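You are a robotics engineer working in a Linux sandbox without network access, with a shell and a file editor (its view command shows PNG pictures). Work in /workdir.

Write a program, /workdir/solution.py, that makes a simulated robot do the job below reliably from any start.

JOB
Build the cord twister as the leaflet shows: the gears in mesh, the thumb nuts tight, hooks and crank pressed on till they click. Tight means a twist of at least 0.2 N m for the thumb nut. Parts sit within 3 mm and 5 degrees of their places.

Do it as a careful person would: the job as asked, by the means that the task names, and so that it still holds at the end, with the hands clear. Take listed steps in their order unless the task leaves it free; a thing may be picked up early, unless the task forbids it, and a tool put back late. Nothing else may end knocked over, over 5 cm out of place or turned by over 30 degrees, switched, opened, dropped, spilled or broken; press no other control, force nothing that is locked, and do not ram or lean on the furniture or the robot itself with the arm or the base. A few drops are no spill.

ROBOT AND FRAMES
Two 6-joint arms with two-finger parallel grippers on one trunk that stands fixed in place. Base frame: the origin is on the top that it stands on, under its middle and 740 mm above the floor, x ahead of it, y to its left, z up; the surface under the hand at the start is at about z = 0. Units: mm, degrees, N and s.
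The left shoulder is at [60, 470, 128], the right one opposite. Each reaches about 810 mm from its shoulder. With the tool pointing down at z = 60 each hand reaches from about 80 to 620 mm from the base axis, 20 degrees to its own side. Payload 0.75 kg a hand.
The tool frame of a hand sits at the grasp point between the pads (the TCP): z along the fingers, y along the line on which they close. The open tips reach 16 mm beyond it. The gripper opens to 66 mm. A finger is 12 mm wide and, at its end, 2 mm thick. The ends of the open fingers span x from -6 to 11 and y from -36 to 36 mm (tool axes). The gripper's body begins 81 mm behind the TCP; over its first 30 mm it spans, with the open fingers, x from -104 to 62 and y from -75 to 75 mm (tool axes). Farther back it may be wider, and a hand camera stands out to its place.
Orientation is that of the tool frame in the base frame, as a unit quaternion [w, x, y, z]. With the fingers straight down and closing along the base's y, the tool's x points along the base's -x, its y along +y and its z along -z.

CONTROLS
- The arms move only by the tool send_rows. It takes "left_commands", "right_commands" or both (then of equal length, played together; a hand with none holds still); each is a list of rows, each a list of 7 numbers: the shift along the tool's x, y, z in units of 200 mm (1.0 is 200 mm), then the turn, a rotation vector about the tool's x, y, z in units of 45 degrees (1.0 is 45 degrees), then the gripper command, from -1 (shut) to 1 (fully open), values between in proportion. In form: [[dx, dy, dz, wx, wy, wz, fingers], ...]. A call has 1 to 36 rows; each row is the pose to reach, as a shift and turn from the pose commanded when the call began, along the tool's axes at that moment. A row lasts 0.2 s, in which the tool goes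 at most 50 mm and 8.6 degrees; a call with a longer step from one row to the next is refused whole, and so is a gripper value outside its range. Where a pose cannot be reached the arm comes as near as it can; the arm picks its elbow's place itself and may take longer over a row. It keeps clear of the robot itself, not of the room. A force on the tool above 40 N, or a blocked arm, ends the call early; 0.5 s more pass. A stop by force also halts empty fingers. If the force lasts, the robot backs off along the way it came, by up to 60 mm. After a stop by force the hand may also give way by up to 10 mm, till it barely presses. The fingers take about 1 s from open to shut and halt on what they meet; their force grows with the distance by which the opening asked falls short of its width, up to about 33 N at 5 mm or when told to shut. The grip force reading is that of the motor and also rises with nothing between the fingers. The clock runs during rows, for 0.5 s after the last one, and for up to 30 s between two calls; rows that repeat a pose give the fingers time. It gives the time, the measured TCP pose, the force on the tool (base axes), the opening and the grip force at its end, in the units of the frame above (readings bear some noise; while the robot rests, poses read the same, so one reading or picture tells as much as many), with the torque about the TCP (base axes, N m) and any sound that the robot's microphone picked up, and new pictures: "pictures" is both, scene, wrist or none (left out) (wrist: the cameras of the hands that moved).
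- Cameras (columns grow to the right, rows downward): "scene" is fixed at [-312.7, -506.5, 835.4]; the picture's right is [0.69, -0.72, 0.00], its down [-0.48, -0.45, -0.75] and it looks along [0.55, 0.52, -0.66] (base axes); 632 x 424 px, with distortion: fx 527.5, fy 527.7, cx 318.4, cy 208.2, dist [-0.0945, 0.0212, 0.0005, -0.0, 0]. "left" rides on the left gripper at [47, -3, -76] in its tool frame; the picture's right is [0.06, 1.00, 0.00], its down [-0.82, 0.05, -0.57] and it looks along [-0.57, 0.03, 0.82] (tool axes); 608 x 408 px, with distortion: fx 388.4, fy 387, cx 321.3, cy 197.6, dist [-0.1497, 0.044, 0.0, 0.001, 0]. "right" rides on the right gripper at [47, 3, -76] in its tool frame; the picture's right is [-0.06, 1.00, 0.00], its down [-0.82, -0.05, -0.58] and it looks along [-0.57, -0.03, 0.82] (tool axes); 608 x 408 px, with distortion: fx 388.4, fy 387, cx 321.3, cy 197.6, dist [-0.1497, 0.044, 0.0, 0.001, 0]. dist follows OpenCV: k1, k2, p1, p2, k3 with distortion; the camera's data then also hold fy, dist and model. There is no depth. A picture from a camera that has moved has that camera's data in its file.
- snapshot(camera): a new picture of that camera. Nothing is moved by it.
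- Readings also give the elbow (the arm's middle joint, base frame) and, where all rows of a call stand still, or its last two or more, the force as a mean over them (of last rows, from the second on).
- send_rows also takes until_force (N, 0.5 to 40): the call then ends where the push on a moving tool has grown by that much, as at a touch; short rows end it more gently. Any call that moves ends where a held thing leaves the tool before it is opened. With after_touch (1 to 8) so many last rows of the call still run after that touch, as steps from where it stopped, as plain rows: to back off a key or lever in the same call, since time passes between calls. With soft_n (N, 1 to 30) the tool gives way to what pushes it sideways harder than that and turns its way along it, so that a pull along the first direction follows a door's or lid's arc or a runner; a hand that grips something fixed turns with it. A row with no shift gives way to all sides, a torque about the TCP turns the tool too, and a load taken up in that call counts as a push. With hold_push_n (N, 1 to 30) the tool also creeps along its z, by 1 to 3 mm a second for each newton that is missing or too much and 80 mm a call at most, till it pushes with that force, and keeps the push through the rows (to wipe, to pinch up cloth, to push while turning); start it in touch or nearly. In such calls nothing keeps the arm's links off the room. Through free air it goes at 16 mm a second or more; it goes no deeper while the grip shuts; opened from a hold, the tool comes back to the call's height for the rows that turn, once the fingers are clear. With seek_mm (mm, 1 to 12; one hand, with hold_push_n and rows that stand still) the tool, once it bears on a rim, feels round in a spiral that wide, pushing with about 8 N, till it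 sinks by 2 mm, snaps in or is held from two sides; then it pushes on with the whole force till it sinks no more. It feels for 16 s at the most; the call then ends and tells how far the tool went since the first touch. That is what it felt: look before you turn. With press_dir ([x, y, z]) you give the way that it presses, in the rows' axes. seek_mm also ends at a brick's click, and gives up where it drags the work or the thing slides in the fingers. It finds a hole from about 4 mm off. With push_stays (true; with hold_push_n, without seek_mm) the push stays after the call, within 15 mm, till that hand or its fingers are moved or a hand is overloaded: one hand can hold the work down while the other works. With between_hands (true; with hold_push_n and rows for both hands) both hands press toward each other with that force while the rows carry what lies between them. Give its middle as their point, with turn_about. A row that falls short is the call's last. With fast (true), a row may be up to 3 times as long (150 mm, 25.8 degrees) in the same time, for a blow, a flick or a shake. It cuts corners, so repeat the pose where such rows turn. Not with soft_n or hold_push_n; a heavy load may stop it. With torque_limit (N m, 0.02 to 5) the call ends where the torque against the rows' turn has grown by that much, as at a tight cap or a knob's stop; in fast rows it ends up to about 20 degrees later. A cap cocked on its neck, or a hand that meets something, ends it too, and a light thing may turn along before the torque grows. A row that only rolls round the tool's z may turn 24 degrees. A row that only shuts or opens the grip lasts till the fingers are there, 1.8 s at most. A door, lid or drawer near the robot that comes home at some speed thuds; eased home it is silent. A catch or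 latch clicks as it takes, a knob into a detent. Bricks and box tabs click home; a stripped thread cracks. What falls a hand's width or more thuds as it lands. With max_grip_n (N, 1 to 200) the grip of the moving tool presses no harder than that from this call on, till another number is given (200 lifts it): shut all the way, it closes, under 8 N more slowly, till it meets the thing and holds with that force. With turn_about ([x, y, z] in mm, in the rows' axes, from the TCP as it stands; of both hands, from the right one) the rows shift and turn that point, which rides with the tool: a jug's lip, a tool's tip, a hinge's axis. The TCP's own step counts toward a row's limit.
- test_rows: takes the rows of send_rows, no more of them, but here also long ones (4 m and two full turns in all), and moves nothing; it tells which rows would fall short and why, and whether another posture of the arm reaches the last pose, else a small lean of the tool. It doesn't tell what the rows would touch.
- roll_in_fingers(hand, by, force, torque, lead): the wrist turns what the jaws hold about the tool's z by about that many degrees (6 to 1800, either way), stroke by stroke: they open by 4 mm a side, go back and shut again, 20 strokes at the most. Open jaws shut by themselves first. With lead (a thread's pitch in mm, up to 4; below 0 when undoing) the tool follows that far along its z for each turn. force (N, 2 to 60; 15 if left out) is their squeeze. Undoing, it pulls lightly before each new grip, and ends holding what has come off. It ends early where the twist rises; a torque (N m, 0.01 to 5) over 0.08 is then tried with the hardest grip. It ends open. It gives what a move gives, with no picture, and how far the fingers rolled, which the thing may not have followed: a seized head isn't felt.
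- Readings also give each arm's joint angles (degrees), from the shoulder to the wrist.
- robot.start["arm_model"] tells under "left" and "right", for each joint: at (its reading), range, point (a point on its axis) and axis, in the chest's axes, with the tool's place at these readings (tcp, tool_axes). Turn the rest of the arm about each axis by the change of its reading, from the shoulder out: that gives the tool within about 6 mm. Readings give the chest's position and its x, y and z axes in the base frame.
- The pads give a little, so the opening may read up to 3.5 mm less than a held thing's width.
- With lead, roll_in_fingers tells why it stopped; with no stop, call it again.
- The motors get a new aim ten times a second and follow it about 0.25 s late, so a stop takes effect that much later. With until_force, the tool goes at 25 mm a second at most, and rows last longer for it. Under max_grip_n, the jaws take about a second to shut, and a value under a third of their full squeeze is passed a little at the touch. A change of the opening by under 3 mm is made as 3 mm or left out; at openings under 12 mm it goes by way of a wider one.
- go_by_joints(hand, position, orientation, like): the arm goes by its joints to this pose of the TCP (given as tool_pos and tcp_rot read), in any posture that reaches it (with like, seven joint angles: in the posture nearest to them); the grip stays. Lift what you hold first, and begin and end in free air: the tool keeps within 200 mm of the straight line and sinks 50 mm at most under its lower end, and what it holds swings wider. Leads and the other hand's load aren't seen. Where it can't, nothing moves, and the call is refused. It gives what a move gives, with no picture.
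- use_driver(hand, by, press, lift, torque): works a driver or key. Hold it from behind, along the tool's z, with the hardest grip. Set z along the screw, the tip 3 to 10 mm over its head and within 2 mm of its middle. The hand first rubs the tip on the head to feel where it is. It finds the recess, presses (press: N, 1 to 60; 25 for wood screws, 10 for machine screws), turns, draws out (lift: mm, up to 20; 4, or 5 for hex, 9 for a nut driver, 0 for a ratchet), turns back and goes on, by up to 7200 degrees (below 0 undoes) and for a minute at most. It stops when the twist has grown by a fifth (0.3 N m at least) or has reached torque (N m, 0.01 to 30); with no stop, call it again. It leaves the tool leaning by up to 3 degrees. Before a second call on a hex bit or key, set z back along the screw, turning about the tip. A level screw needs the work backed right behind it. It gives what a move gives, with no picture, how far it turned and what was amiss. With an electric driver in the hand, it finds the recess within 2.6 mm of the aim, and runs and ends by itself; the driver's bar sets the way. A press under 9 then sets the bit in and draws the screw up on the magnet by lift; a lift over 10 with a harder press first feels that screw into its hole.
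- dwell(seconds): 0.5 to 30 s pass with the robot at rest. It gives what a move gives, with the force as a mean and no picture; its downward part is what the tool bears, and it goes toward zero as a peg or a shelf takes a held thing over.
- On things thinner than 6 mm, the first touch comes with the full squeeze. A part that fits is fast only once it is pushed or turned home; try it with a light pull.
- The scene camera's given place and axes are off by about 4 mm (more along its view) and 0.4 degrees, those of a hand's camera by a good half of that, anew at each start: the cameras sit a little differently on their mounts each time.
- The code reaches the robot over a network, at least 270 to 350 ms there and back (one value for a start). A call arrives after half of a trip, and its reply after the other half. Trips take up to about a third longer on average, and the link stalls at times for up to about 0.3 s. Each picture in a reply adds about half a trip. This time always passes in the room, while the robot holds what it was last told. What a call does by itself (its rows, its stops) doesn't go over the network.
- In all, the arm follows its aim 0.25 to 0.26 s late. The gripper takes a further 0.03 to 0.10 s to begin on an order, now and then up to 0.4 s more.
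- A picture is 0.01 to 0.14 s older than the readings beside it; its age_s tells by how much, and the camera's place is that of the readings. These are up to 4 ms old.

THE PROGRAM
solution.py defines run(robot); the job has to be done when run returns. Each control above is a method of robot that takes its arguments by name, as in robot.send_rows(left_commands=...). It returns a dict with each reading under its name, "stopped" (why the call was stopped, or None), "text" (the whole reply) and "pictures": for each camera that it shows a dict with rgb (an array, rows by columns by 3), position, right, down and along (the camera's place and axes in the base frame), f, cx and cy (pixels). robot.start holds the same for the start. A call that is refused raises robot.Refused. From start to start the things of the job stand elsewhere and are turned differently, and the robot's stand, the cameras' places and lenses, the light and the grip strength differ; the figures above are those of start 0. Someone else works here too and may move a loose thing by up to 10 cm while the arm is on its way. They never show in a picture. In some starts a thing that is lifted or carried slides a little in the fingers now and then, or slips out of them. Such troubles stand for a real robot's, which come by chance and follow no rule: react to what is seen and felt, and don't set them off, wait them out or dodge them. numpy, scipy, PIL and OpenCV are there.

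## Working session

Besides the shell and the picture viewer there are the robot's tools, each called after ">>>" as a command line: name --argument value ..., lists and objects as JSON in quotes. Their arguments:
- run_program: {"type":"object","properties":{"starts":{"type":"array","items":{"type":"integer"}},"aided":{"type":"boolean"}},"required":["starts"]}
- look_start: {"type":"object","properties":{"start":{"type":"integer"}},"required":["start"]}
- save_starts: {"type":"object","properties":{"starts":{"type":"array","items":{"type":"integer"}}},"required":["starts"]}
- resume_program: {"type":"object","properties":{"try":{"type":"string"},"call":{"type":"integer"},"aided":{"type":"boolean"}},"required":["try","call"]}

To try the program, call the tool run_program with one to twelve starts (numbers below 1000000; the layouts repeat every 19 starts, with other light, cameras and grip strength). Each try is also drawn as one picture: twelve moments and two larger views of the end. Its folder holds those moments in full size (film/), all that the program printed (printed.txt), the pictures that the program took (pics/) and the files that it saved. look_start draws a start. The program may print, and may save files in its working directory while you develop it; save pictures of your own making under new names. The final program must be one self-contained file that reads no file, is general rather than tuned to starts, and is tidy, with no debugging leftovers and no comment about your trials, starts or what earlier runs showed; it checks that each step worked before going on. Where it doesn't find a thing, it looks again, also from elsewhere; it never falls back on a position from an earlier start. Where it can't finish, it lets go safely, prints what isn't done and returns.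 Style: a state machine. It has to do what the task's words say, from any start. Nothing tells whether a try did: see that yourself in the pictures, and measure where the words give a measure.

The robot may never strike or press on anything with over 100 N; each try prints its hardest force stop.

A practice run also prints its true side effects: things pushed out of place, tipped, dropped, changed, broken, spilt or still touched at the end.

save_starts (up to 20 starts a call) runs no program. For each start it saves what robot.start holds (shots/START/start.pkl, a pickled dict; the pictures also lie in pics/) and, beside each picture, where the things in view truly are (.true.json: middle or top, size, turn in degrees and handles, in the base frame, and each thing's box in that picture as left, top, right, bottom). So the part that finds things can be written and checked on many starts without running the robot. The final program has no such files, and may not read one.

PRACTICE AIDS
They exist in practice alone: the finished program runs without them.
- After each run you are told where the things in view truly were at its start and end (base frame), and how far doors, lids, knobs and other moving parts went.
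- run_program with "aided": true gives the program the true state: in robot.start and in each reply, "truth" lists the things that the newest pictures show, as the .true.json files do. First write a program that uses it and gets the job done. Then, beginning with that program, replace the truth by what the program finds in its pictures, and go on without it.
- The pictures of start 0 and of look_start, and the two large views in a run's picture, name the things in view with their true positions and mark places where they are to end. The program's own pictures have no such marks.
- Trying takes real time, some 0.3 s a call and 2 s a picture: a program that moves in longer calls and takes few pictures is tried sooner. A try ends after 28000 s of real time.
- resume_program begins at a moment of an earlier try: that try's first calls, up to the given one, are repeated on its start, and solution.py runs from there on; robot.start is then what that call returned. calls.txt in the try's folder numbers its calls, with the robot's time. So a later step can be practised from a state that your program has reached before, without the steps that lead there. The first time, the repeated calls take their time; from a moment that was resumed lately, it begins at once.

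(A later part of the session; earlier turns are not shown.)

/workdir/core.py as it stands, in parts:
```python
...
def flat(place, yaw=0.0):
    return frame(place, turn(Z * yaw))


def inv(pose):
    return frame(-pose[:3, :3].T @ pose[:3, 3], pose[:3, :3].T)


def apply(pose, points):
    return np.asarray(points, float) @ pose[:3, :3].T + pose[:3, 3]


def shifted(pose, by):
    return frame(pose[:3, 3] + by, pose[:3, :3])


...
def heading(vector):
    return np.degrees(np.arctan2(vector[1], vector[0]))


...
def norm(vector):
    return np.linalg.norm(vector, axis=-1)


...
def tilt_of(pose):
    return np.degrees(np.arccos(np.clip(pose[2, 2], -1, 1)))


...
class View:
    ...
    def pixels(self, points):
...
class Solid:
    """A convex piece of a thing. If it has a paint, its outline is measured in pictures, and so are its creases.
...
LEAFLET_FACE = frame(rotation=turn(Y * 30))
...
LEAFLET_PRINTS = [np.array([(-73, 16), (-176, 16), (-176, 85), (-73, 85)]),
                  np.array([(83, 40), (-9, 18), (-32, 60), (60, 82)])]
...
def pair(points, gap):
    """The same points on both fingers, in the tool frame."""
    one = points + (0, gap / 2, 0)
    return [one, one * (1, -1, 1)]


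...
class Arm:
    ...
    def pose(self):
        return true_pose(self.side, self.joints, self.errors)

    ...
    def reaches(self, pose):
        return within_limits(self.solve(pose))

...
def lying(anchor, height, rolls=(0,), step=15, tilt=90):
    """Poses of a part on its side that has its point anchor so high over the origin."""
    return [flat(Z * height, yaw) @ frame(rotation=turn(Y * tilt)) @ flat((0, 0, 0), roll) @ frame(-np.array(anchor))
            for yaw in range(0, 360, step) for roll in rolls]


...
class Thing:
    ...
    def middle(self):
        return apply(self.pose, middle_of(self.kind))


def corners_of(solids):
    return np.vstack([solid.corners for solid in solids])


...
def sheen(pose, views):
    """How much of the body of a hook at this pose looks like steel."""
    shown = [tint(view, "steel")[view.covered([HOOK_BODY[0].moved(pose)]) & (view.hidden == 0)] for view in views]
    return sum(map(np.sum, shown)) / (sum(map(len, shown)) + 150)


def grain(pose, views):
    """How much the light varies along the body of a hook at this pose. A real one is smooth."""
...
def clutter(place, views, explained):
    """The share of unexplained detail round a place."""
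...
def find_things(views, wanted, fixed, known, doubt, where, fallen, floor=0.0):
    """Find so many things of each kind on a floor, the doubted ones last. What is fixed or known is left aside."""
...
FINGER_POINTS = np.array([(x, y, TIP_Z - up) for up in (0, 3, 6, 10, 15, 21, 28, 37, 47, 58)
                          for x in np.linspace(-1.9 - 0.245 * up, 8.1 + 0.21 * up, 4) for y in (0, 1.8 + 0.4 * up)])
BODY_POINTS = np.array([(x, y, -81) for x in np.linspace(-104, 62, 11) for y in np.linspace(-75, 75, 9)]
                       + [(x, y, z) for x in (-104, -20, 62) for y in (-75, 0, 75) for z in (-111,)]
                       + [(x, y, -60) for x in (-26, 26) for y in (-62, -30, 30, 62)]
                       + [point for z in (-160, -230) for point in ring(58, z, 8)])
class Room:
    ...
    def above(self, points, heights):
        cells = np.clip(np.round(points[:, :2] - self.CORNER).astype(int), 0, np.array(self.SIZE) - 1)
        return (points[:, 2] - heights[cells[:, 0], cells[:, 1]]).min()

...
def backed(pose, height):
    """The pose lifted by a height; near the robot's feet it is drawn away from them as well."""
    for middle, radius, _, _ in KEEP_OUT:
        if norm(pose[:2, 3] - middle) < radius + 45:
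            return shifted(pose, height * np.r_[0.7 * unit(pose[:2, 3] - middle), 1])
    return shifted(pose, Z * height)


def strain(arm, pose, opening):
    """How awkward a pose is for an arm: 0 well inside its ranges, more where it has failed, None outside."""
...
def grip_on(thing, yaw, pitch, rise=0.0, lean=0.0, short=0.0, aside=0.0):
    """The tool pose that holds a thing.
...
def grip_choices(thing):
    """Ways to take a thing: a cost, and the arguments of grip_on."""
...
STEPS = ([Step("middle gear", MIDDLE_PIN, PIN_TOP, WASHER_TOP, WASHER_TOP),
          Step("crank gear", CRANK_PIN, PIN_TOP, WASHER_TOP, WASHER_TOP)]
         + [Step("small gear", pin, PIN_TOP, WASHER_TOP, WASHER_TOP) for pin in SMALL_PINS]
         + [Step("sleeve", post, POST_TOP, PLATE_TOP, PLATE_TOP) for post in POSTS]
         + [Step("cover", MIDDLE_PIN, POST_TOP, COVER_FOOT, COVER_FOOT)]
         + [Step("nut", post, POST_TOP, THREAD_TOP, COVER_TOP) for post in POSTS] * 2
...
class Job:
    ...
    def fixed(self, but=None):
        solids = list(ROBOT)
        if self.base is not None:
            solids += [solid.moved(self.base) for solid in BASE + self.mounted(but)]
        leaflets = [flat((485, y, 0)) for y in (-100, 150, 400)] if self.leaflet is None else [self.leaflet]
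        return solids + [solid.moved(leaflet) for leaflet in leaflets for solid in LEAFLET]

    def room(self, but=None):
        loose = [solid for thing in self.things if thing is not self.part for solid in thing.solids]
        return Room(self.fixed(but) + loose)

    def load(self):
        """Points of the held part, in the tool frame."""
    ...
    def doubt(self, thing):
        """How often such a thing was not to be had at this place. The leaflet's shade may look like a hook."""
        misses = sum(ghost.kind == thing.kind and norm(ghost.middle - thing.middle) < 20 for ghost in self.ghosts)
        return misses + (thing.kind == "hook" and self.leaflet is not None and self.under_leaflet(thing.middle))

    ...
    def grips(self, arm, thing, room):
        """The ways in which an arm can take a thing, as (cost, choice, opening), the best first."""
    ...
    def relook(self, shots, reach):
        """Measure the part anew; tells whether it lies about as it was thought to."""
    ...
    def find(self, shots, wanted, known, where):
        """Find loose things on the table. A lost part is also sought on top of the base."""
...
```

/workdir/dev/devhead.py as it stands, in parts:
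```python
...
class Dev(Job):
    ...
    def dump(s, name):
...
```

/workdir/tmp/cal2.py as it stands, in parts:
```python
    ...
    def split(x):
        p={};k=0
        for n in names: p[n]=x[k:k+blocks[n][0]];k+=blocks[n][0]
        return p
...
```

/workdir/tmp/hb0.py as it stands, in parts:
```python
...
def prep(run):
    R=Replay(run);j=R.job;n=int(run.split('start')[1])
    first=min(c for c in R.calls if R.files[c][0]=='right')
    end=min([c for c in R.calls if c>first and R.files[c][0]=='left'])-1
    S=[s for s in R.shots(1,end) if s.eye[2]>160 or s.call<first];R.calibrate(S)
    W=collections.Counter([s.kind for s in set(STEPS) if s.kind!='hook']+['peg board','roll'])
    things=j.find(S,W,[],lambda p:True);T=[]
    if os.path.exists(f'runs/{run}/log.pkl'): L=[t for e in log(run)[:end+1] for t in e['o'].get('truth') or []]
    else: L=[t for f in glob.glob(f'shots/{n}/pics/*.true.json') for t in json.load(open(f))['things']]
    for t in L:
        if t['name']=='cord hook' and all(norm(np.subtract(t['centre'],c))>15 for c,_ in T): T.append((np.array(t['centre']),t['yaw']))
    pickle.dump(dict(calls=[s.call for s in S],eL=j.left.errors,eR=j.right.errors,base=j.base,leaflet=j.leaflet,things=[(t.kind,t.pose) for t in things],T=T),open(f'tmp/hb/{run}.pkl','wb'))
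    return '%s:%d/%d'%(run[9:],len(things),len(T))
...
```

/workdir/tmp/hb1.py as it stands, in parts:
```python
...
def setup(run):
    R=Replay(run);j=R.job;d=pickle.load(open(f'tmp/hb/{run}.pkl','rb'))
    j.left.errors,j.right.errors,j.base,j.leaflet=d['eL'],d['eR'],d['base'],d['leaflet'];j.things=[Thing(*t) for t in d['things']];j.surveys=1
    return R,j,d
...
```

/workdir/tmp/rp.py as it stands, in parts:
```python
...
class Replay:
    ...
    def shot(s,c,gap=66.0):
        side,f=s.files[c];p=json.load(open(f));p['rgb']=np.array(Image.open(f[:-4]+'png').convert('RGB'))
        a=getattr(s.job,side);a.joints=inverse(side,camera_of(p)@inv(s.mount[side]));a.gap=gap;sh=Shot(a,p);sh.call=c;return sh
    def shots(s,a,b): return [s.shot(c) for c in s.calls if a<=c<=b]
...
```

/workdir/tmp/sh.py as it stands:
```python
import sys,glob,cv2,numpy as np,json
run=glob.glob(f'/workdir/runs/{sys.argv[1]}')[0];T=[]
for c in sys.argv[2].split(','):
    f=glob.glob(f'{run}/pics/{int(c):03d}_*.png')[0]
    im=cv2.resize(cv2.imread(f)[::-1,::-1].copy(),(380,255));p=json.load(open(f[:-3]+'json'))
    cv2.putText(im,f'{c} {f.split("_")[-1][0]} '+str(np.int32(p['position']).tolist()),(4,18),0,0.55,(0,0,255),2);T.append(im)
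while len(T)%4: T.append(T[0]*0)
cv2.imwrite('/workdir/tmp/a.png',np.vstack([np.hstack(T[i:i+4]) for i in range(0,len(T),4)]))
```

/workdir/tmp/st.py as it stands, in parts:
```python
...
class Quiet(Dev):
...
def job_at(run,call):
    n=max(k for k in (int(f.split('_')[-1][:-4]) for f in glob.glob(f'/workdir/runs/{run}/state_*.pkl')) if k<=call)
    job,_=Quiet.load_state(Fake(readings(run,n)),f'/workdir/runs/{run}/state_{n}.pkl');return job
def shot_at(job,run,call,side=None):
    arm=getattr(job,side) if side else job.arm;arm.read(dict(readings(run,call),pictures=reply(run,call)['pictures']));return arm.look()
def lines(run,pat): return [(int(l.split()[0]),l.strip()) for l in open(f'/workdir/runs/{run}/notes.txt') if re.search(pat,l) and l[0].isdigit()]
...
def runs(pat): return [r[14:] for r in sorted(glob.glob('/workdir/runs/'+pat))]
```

View /workdir/tmp/a.png

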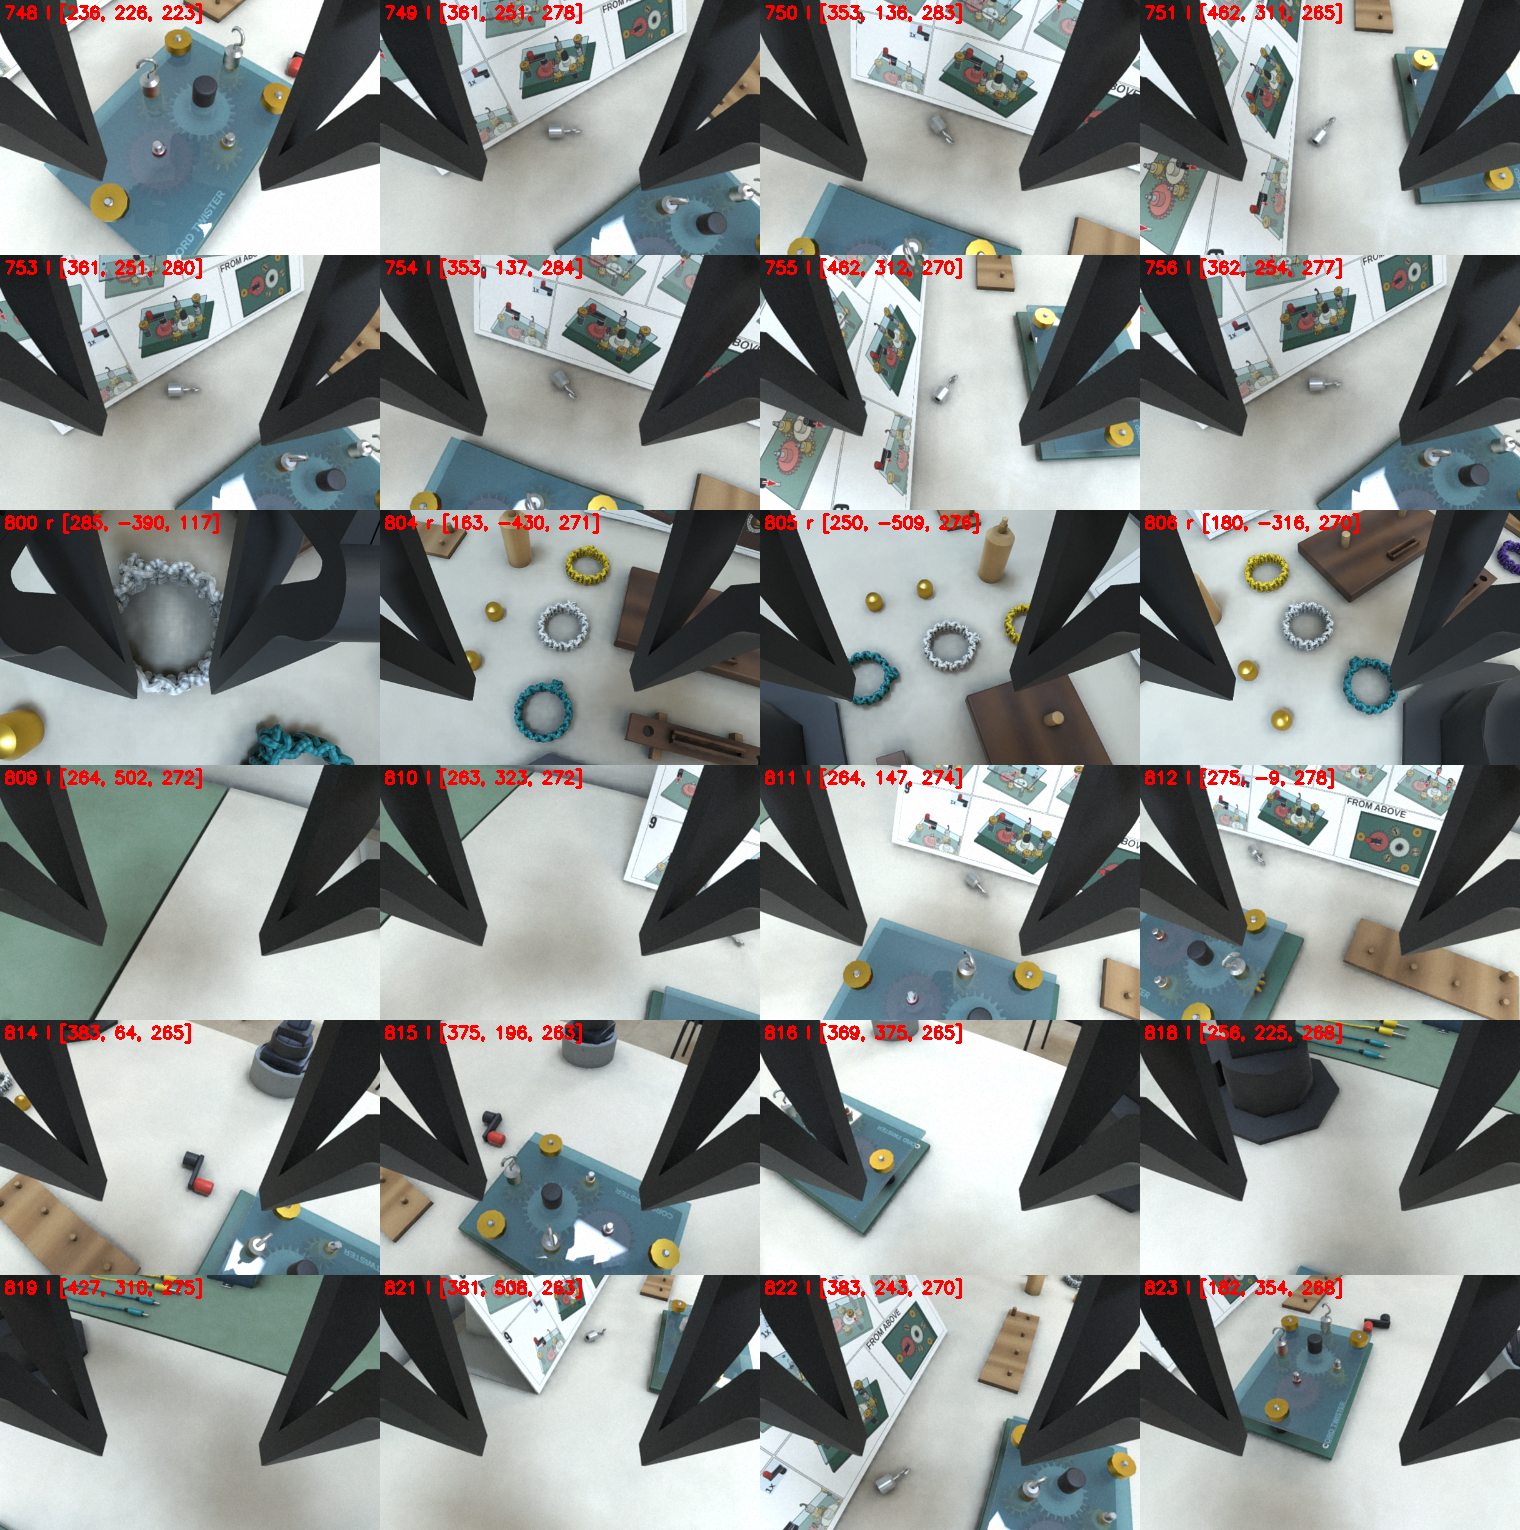

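```bash
cd /workdir; export PYTHONPATH=$PYTHONPATH:.:tmp; sed -n 90,187p src/f_plan.py; cat > tmp/r4.py <<'EOF'
from hb0 import *
print(prep('045_start157'))
from hb1 import setup
R,j,d=setup('045_start157')
j.done=17;j.built={s:Thing(s.kind,flat((*s.place,s.seat))) for s in STEPS[:12]+STEPS[15:17]};j.choice=(0,0,0,0,0,0)
j.things=[t for t in j.things if t.kind in('peg board','roll','crank')]
print('leaflet',j.leaflet[:3,3].round(),heading(j.leaflet[:,0]))
for a,b in((749,751),(753,755),(756,758)):
    S=R.shots(a,b);F=j.find(S,{'hook':1},j.things,lambda o:norm(o-(467,177,0))<170)
    for t in F: print(a,t.middle.round(),apply(inv(j.leaflet),t.middle).round(),round(t.score,2),round(heading(t.pose[:,2])),round(tilt_of(t.pose)))
pickle.dump(F[0].pose,open('tmp/h157.pkl','wb'))
EOF
python3 tmp/r4.py; python3 tmp/sh.py 045_start157 796,797,798,800,848,849,850,851,891,893,898,900
```

```text
def route(arm, goal, room, load=(), pace=30.0):
    """Joint readings of a way up, across and down to a goal."""
    start, best, best_gap = arm.pose, None, -np.inf
    if norm((goal - start)[:2, 3]) < 25 and norm(step_between(start, goal)[3:]) < 8:
        return arm.line(goal, pace=pace)
    for height, detour in itertools.product((125, 175, 230), ((0, 0), (0.6, 0), (0, 0.6), (0.6, 0.6), (1, 1))):
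        ends = [raised(arm, start, height), raised(arm, goal, height)]
        vias = [shifted(end, (HOME[arm.side] - end[:3, 3]) * (share, share, 0))
                for end, share in zip(ends, detour) if share]
        stops = [arm.solve(pose) for pose in (ends[0], *vias, ends[1])]
        if any(joints is None for joints in stops):
            continue
        stops[1:-1] = [np.clip(joints, JOINT_LOW, JOINT_HIGH) for joints in stops[1:-1]]
        across = [joints for legs in zip(stops, stops[1:]) for joints in arm.swing(*legs, pace)]
        poses = [true_pose(arm.side, joints, arm.errors) for joints in across]
        gaps = [min(room.clearance(pose, arm.opening, True, load), leeway(arm.side, joints, WIDE), pose[2, 3] - 70)
                for joints, pose in zip(across, poses)]
        gap = min(gaps) - min(12, gaps[0], gaps[-1])
        path = arm.line(ends[0], start, pace) + across + arm.line(goal, ends[1], pace)
        if gap > best_gap and arm.can_follow(path):
            best, best_gap = path, gap
        if best_gap > -1:
            break
    if best is None or best_gap < -12:
        raise OutOfReach(f"there is no clear way for the {arm.side} arm")
    return best


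def grip_on(thing, yaw, pitch, rise=0.0, lean=0.0, short=0.0, aside=0.0):
    """The tool pose that holds a thing.

    The hand may stop short of a standing one. For a lying one, yaw and short go by its bore, round which the hand
    may lean, and aside goes by its x.
    """
    hold, pad, bore = HOLDS[thing.kind], pad_of(thing.kind), heading(thing.pose[:, 2])
    rotation = hand_turn(yaw if plumb(thing.pose) else bore + yaw, pitch)
    dip = -((TIPS - pad) @ rotation.T)[:, 2].min()
    if plumb(thing.pose):
        floor = hold.floor if thing.pose[2, 2] > 0 else corners_of(SHAPES[thing.kind])[:, 2].max() - 1.8
        point = apply(thing.pose, (*hold.point[:2], floor)) + (dip + rise) * Z + short * towards(yaw)
        return frame(point - rotation @ pad, rotation)
    about = frame(apply(thing.pose, np.add(hold.point, (aside, 0, short))), turn(towards(bore) * lean))
    return about @ frame(Z * (rise + min(0, dip + 2 - hold.width / 2)) - rotation @ pad, rotation)


def grip_choices(thing):
    """Ways to take a thing: a cost, and the arguments of grip_on."""
    if plumb(thing.pose):
        slants = [(abs(pitch) / 12, pitch) for pitch in (0, 15, -15, 30, -30, -44)]
        slants.append((6, -40, -6 if thing.kind == "sleeve" else 0, 0, 3))
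        slants += [(3, 50), (3, -40)] if tilt_of(thing.pose) > 90 else []
        return [(cost, yaw, *rest) for cost, *rest in slants for yaw in range(0, 360, 15)]
    if thing.kind in TEETH:
        over = tilt_of(thing.pose) - 90
        return [(5 - pitch / 15 + abs(lean) / 10, yaw, sign * pitch, abs(lean) / 7, lean,
                 np.clip((over + 13 - pitch) / 6, 0, 5)) for yaw, sign in ((180, 1), (0, -1))
                for pitch in (54, 43, 35, 20, 0) for lean in (0, 20, -20) if pitch > over - 25]
    depths = ((0, 0, 0), (1.2, 2.5, 0), (2.5, 3.5, 20), (2.5, 3.5, -20), (3.5, 4, 28), (3.5, 4, -28), (4, 5, 0))
    steep = [(3 + abs(pitch - 50) / 10, 180, pitch + tilt_of(thing.pose) - 90) for pitch in (50, 46, 54)]
    holds = [(0, 0, 0), (5, -27, -29.9)] if thing.kind == "crank" else [(0, 0, 0)]
    return steep + [(cost + extra + abs(pitch) / 25, yaw, pitch, rise, lean, short, aside)
                    for extra, short, aside in holds for yaw in (0, 180) for pitch in (0, 20, -20, 35, -35)
                    for cost, rise, lean in depths]


def on_table(kind, rotation, tilt):
    """The pose next to a rotation in which a part touches the table with its bore at a tilt, and is over the origin."""
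    bore = turn(Z * heading(rotation[:, 2])) @ turn(Y * tilt)[:, 2]
    side = unit(np.cross(bore, rotation[:, 0] * (1, 1, kind != "crank")))
    pose = frame(rotation=np.c_[np.cross(side, bore), side, bore])
    lowest = apply(pose, corners_of(SHAPES[kind]))[:, 2].min()
    return shifted(pose, -apply(pose, middle_of(kind)) * (1, 1, 0) - Z * lowest)


def releases(kind, in_hand):
    """Yield the ways to put a held part down: a cost, its pose when it is let go, and the pose that it falls into."""
    slope = heading(-in_hand[[2, 0], 2])
    for tilt in RESTS.get(kind, (0,)):
        pitch = min(wrap(slope - tilt), wrap(slope + tilt), key=abs)
        miss = pitch - np.clip(pitch, -43, 54)
        rotation = hand_turn(0, pitch - miss) @ in_hand[:3, :3]
        if abs(miss) < (36 if kind in TEETH else 5 if kind == "nut" else 20):
            yield (abs(miss) / 4 + (tilt - min(RESTS.get(kind, (0,)))) / 15,
                   on_table(kind, rotation, tilt_of(rotation) if abs(miss) > 2 else tilt),
                   on_table(kind, rotation, tilt))


def fitness(arm, pose, room, width, lift=45):
    """The cost of having the open hand at a pose and the opening to use there, or None if it cannot be there."""
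    cost = strain(arm, pose, width + 14)
    if cost is None or not arm.reaches(backed(pose, lift)):
        return None
    margins = (0, 14, True, 0.4), (1, 14, False, 0.4), (2, 7, False, 0.4), (12, 5, False, -3)
    for penalty, spare, loosely, least in margins:
        if room.clearance(pose, width + spare, loosely) > least:
            return cost + penalty, width + spare
    return None
157:15/3
leaflet [498. 118.   0.] 6.000000000000001
749 [466. 178.   6.] [-25.  63.   6.] 0.67 -121 91
756 [466. 178.   6.] [-25.  63.   6.] 0.63 -122 94
```

View /workdir/tmp/a.png

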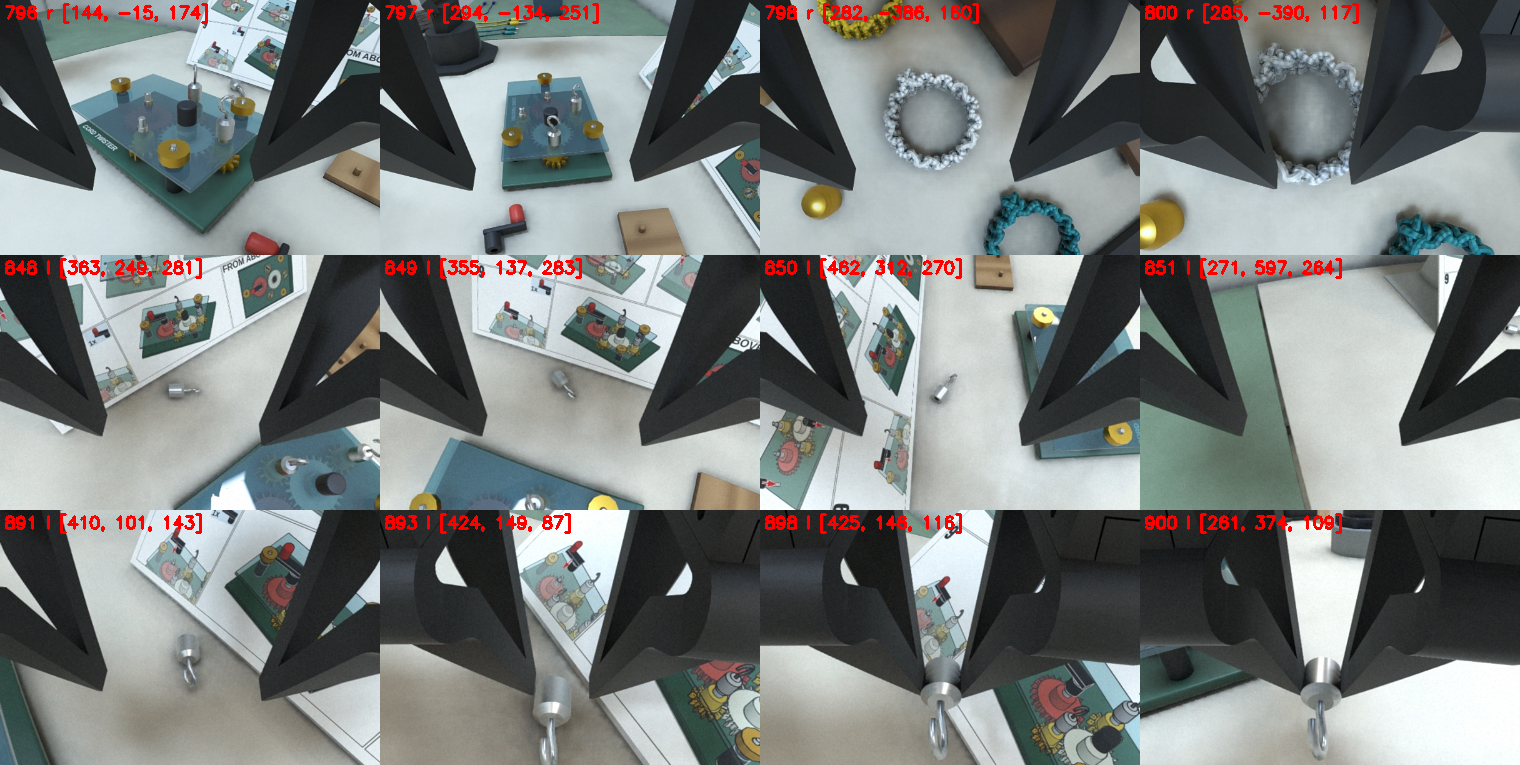

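```bash
cd /workdir; export PYTHONPATH=$PYTHONPATH:.:tmp; cat > tmp/r5.py <<'EOF'
from hb1 import *
R,j,d=setup('045_start157')
j.done=17;j.built={s:Thing(s.kind,flat((*s.place,s.seat))) for s in STEPS[:12]+STEPS[15:17]};j.choice=(0,0,0,0,0,0)
j.things=[t for t in j.things if t.kind in('peg board','roll','crank')]
j.part=Thing('hook',pickle.load(open('tmp/h157.pkl','rb')));j.things.append(j.part);room=j.room();arm=j.left
rows=[]
for cost,*ch in grip_choices(j.part):
    tool=shifted(grip_on(j.part,*ch),Z*np.clip(-corners_of(j.part.solids)[:,2].min(),0,3));s=strain(arm,tool,30)
    if s is None: continue
    rows.append((round(room.above(apply(tool,BODY_POINTS),room.loose)-4,1),round(room.above(apply(tool,np.vstack(pair(FINGER_POINTS,23))),room.tight),1),round(s,1),arm.reaches(backed(tool,45)),np.round(ch,1).tolist()))
for r in sorted(rows,key=lambda r:-min(r[:2]))[:12]: print(r)
print([ (round(w[0],1),w[1]) for w in j.grips(arm,j.part,room)])
j.things.remove(j.part);j.ghosts=[j.part]*3;j.surveys=2
S=R.shots(759,797);seen=[];ident=core.identify
def spy(kind,views,*a,**k):
    t=ident(kind,views,*a,**k);t.views=views;t.raw=t.score;seen.append(t);return t
core.identify=spy;F=find_things(S,{'hook':1},j.fixed(),j.things,j.doubt,lambda p:True,True);core.identify=ident
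for t in sorted(seen,key=lambda t:-t.score)[:5]: print(t.middle.round(),'score %.2f raw %.2f sheen %.2f grain %.3f clutter %.2f tilt %.0f'%(t.score,t.raw,sheen(t.pose,t.views),grain(t.pose,t.views),clutter(t.middle,t.views,j.fixed()),tilt_of(t.pose)),j.doubt(t))
j.part=min(seen,key=lambda t:norm(t.middle-(270,-420,8)));sh=R.shot(798)
try: print(j.relook([sh],10))
except Trouble as e: print(e)
t=Quiet.notes[-1][2];print(t.middle.round(),'score %.2f sheen %.2f grain %.3f clutter %.2f tilt %.0f'%(t.score,sheen(t.pose,[sh]),grain(t.pose,[sh]),clutter(t.middle,[sh],j.fixed()),tilt_of(t.pose)))
EOF
python3 tmp/r5.py; grep -n "def tint" -A32 src/b_vision.py
```

```text
(np.float64(5.3), np.float64(-6.2), np.float64(0.0), True, [180, 35, 5, 0, 0, 0])
(np.float64(2.8), np.float64(-8.7), np.float64(0.0), True, [180.0, 35.0, 2.5, 0.0, 0.0, 0.0])
(np.float64(0.3), np.float64(-11.2), np.float64(0.0), True, [180, 35, 0, 0, 0, 0])
(np.float64(-14.9), np.float64(-7.7), np.float64(0.0), True, [0, -20, 5, 0, 0, 0])
(np.float64(-17.4), np.float64(-10.2), np.float64(0.0), True, [0.0, -20.0, 2.5, 0.0, 0.0, 0.0])
(np.float64(-18.3), np.float64(-5.3), np.float64(0.7), True, [180, 0, 4, 28, 0, 0])
(np.float64(-18.5), np.float64(-4.6), np.float64(0.0), True, [180.0, 20.0, 3.5, 20.0, 0.0, 0.0])
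(np.float64(-18.9), np.float64(-7.4), np.float64(0.0), True, [0.0, 0.0, 3.5, 20.0, 0.0, 0.0])
(np.float64(-19.9), np.float64(-12.7), np.float64(0.0), True, [0, -20, 0, 0, 0, 0])
(np.float64(-20.0), np.float64(-12.9), np.float64(0.0), True, [180.0, 49.6])
(np.float64(-24.6), np.float64(-5.3), np.float64(0.7), True, [0, 0, 4, 28, 0, 0])
(np.float64(-27.7), np.float64(-12.7), np.float64(0.0), True, [180.0, 53.6])
[]
[462. 179.   6.] score 0.50 raw 0.51 sheen 0.81 grain 0.015 clutter 0.02 tilt 83 3
[508. -67.   8.] score 0.43 raw 0.47 sheen 0.55 grain 0.031 clutter 0.00 tilt 80 1
[509. -33.   7.] score 0.35 raw 0.36 sheen 0.60 grain 0.019 clutter 0.01 tilt 87 1
[ 525. -408.    9.] score 0.30 raw 0.56 sheen 0.49 grain 0.011 clutter 0.23 tilt 87 0
[-37.  31.  10.] score 0.20 raw 0.61 sheen 0.42 grain 0.104 clutter 0.02 tilt 87 0
the hook is not where it was
[ 281. -384.    4.] score 0.36 sheen 0.60 grain 0.131 clutter 0.15 tilt 112
305:def tint(view, name):
306-    """Mask of one of the kit's colours, or of fine grey detail."""
307-    if name not in view.tints:
308-        image, shown = view.image, view.hidden == 0
309-        gold, red, light = (image[..., 1] - image[..., 2]) / level(image), redness(image), lightness(image)
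310-        grey = cv2.erode(np.uint8((abs(red) < 0.13) & (abs(gold) < 0.15) & shown), np.ones((3, 3))) > 0
311-        dark = (light < np.percentile(light[shown], 75) - 0.7) & (abs(red) < 0.2) & (gold < 0.15)
312-        slope = np.hypot(cv2.Sobel(light, cv2.CV_32F, 1, 0), cv2.Sobel(light, cv2.CV_32F, 0, 1)) / 8
313-        wood = (red > 0.14) & (red < 0.5) & (gold > 0.1) & (gold < 0.42)
314-        disc = cv2.getStructuringElement(cv2.MORPH_ELLIPSE, (41, 41))
315-        shaded = cv2.morphologyEx(cv2.blur(light, (3, 3)), cv2.MORPH_BLACKHAT, disc) > 0.2
316-        on_wood = cv2.morphologyEx(np.uint8(wood), cv2.MORPH_CLOSE, disc) > 0
317-        on_glass = cv2.dilate(np.uint8((red < -0.08) & (gold < 0) & ~dark), disc) > 0
318-        masks = {"yellow": (gold > 0.36) & (red > -0.05) & (red < 0.5), "red": red > 0.55, "wood": wood, "dark": dark,
319-                 "knob": dark & on_glass,
320-                 "green": (red < -0.15) & (gold - red > 0.2), "busy": grey & ~dark & (slope > 0.025),
321-                 "steel": grey & ~dark & ((slope > 0.025) | shaded | on_wood), "rough": (slope > 0.025) | dark}
322-        view.tints = {key: mask & shown for key, mask in masks.items()}
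323-    return view.tints[name]
```

```bash
cd /workdir; export PYTHONPATH=$PYTHONPATH:.:tmp; cat > tmp/hb7.py <<'EOF'
"""features of real hooks at locate, and of false fits on the bracelet"""
from hb1 import *
def feats(j,t,sh):
    others=[s for x in j.things if x is not j.part and norm(x.middle-t.middle)<150 for s in x.solids]
    return [t.score,sheen(t.pose,[sh]),grain(t.pose,[sh]),clutter(t.middle,[sh],j.fixed()+others+t.solids),clutter(t.middle,[sh],j.fixed()+others),tilt_of(t.pose),t.middle[2]]
def real(run):
    out=[]
    for c,l in lines(run,' relook hook'):
        state=[x for k,x in lines(run,' (LOCATE|GRASP) ') if k<c or (k==c and 'LOCATE' in x)][-1];c0=int(state.split()[0])
        if 'GRASP' in state: continue
        j=job_at(run,c0)
        if j.part is None or j.part.kind!='hook': continue
        try: sh=shot_at(j,run,c)
        except Exception: continue
        try: j.relook([sh],10)
        except Trouble: pass
        t=Quiet.notes[-1][2]
        T=[x for x in log(run)[c]['o'].get('truth') or [] if x['name']=='cord hook']
        out.append((run[9:],c,min([norm(t.middle-x['centre']) for x in T]+[999]),*feats(j,t,sh)))
    return out
def false(job):
    run,c,place=job;R,j,d=setup(run);sh=R.shot(c);j.things=[];j.choice=(0,0,0,0,0,0);rng=np.random.default_rng(c);out=[]
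    for k in range(30):
        j.part=Thing('hook',flat(np.add(place,rng.uniform(-28,28,3)*(1,1,0)))@lying(Z*20,8)[rng.integers(24)]);j.things=[j.part]
        try: j.relook([sh],10)
        except Trouble: pass
        out.append((run[9:],c,999,*feats(j,Quiet.notes[-1][2],sh)))
    return out
if __name__=='__main__':
    P=mp.Pool(2,maxtasksperchild=1)
    B=sum(P.map(false,[('045_start157',c,(281,-398,0)) for c in (798,804)],1),[])
    A=sum(P.map(real,runs('038*')+runs('039*'),1),[]);pickle.dump((A,B),open('tmp/hb7.pkl','wb'))
    R=np.array([r[3:] for r in A if r[2]<15]);print('real',len(R));print(np.percentile(R,[0,2,10,50,90,98,100],0).round(3))
    for r in [r for r in A if r[2]>=15]+sorted(B,key=lambda r:r[5])[:14]: print(r[0],r[1],np.round(r[2:],2).tolist())
EOF
time timeout 560 python3 tmp/hb7.py
```

```text
real 160
[[  0.41   0.     0.     0.     0.    86.33   1.16]
 [  0.47   0.23   0.     0.     0.    87.17   4.04]
 [  0.61   0.39   0.     0.     0.    89.02   4.76]
 [  0.69   0.59   0.01   0.     0.02  90.14   6.23]
 [  0.78   0.8    0.01   0.02   0.04  92.23   9.38]
 [  0.8    0.87   0.04   0.04   0.09 104.03  47.6 ]
 [  0.87   0.87   0.1    0.21   0.21 111.15  49.61]]
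87 646 [88.95, 0.0, 0.0, 0.02, 0.0, 0.0, 76.0, 5.08]
100 876 [457.4, 0.46, 0.62, 0.16, 0.25, 0.25, 110.81, 0.98]
100 877 [504.26, 0.54, 0.49, 0.13, 0.29, 0.29, 108.47, 3.25]
100 878 [481.71, 0.55, 0.77, 0.22, 0.37, 0.37, 89.88, 7.5]
100 879 [493.47, 0.53, 0.33, 0.14, 0.23, 0.23, 107.41, 3.24]
100 880 [481.14, 0.47, 0.38, 0.18, 0.27, 0.27, 89.65, 5.87]
100 881 [500.31, 0.52, 0.67, 0.16, 0.35, 0.35, 90.26, 2.07]
100 882 [495.87, 0.59, 0.53, 0.23, 0.44, 0.44, 103.05, -2.79]
100 883 [500.57, 0.52, 0.57, 0.19, 0.27, 0.27, 89.34, 0.66]
118 748 [271.93, 0.6, 0.32, 0.19, 0.25, 0.25, 68.85, 5.61]
118 749 [276.4, 0.57, 0.41, 0.15, 0.25, 0.26, 92.54, 3.86]
118 750 [275.59, 0.43, 0.49, 0.14, 0.27, 0.28, 90.11, 3.85]
96 835 [458.66, 0.49, 0.65, 0.22, 0.23, 0.23, 108.47, 3.9]
96 836 [453.9, 0.47, 0.35, 0.18, 0.29, 0.3, 87.1, 2.45]
98 693 [21.98, 0.39, 0.42, 0.09, 0.0, 0.0, 115.4, 41.16]
157 804 [999.0, 0.39, 0.45, 0.03, 0.21, 0.21, 83.29, 2.74]
157 798 [999.0, 0.32, 0.24, 0.03, 0.16, 0.16, 81.57, 4.24]
157 798 [999.0, 0.34, 0.2, 0.03, 0.18, 0.18, 92.72, 7.75]
157 798 [999.0, 0.38, 0.65, 0.04, 0.34, 0.34, 104.35, 4.43]
157 798 [999.0, 0.34, 0.34, 0.05, 0.18, 0.18, 87.9, 9.27]
157 804 [999.0, 0.59, 0.78, 0.06, 0.31, 0.32, 101.36, 5.01]
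157 804 [999.0, 0.52, 0.78, 0.06, 0.24, 0.24, 79.77, 10.75]
157 804 [999.0, 0.6, 0.74, 0.07, 0.28, 0.29, 108.3, 3.29]
157 798 [999.0, 0.3, 0.31, 0.07, 0.31, 0.31, 93.14, 6.93]
157 798 [999.0, 0.35, 0.81, 0.07, 0.2, 0.2, 109.64, 2.98]
157 798 [999.0, 0.36, 0.43, 0.08, 0.24, 0.24, 91.42, 7.76]
157 798 [999.0, 0.45, 0.84, 0.09, 0.25, 0.25, 112.66, 2.83]
157 804 [999.0, 0.48, 0.69, 0.09, 0.21, 0.21, 75.01, 5.08]
157 798 [999.0, 0.41, 0.84, 0.09, 0.21, 0.21, 74.95, 5.53]
real	3m21.254s
user	6m3.206s
sys	0m3.197s
```

```bash
cd /workdir; export PYTHONPATH=$PYTHONPATH:.:tmp; python3 - <<'EOF'
import pickle,numpy as np
A,B=pickle.load(open('tmp/hb7.pkl','rb'))
for r in sorted([r for r in A if r[2]<15],key=lambda r:-r[5]-r[7])[:9]: print(r[0],r[1],np.round(r[2:],2).tolist())
F=[r for r in A+B if r[2]>100 and r[3]>0.38];print(len(F),np.sort([r[5]+r[7] for r in F])[:6].round(2),np.sort([r[7] for r in F])[:6].round(2))
EOF
cat > tmp/lf.py <<'EOF'
from hb1 import *
def green_prints():
    return [Solid(apply(LEAFLET_FACE,[(x,*c) for c in corners for x in (0,0.1)]),'green') for corners in LEAFLET_PRINTS]
R,j,d=setup('045_start157');T=[]
for c in (749,750,811,812,891,893):
    sh=R.shot(c);im=np.ascontiguousarray(np.array(Image.open(R.files[c][1][:-4]+'png').convert('RGB'))[:,:,::-1]);im=cv2.resize(im,None,fx=1,fy=1)
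    for corners in LEAFLET_PRINTS:
        p=sh.pixels(apply(j.leaflet@LEAFLET_FACE,[(0,*q) for q in corners]));cv2.polylines(im,[np.int32(p)],True,(0,0,255),1)
    for x,col in((0,(255,0,0)),(-6,(0,160,0))):
        for q in sh.pixels(apply(j.leaflet,[(x,y,0) for y in range(-210,211,6)])):
            if abs(q).max()<2000: cv2.circle(im,tuple(np.int32(q).tolist()),1,col,-1)
    T.append(im[::-1,::-1])
cv2.imwrite('tmp/a.png',np.vstack([np.hstack(T[i:i+2]) for i in (0,2,4)]))
EOF
python3 tmp/lf.py
```

```text
85 563 [3.84, 0.79, 0.68, 0.01, 0.21, 0.21, 90.35, 12.65]
121 656 [9.07, 0.43, 0.53, 0.1, 0.01, 0.01, 102.3, 4.76]
93 679 [7.2, 0.62, 0.31, 0.01, 0.09, 0.1, 89.07, 5.98]
102 844 [2.34, 0.78, 0.59, 0.01, 0.0, 0.1, 90.08, 46.77]
107 746 [8.58, 0.76, 0.29, 0.01, 0.07, 0.1, 87.01, 7.15]
76 666 [4.52, 0.74, 0.87, 0.01, 0.01, 0.07, 101.71, 5.86]
94 657 [7.96, 0.79, 0.72, 0.01, 0.03, 0.06, 89.65, 5.33]
98 689 [2.07, 0.57, 0.47, 0.07, 0.0, 0.0, 91.32, 48.27]
110 730 [8.14, 0.79, 0.65, 0.01, 0.02, 0.05, 90.25, 6.8]
57 [0.24 0.26 0.27 0.28 0.28 0.29] [0.15 0.15 0.16 0.17 0.19 0.19]
```

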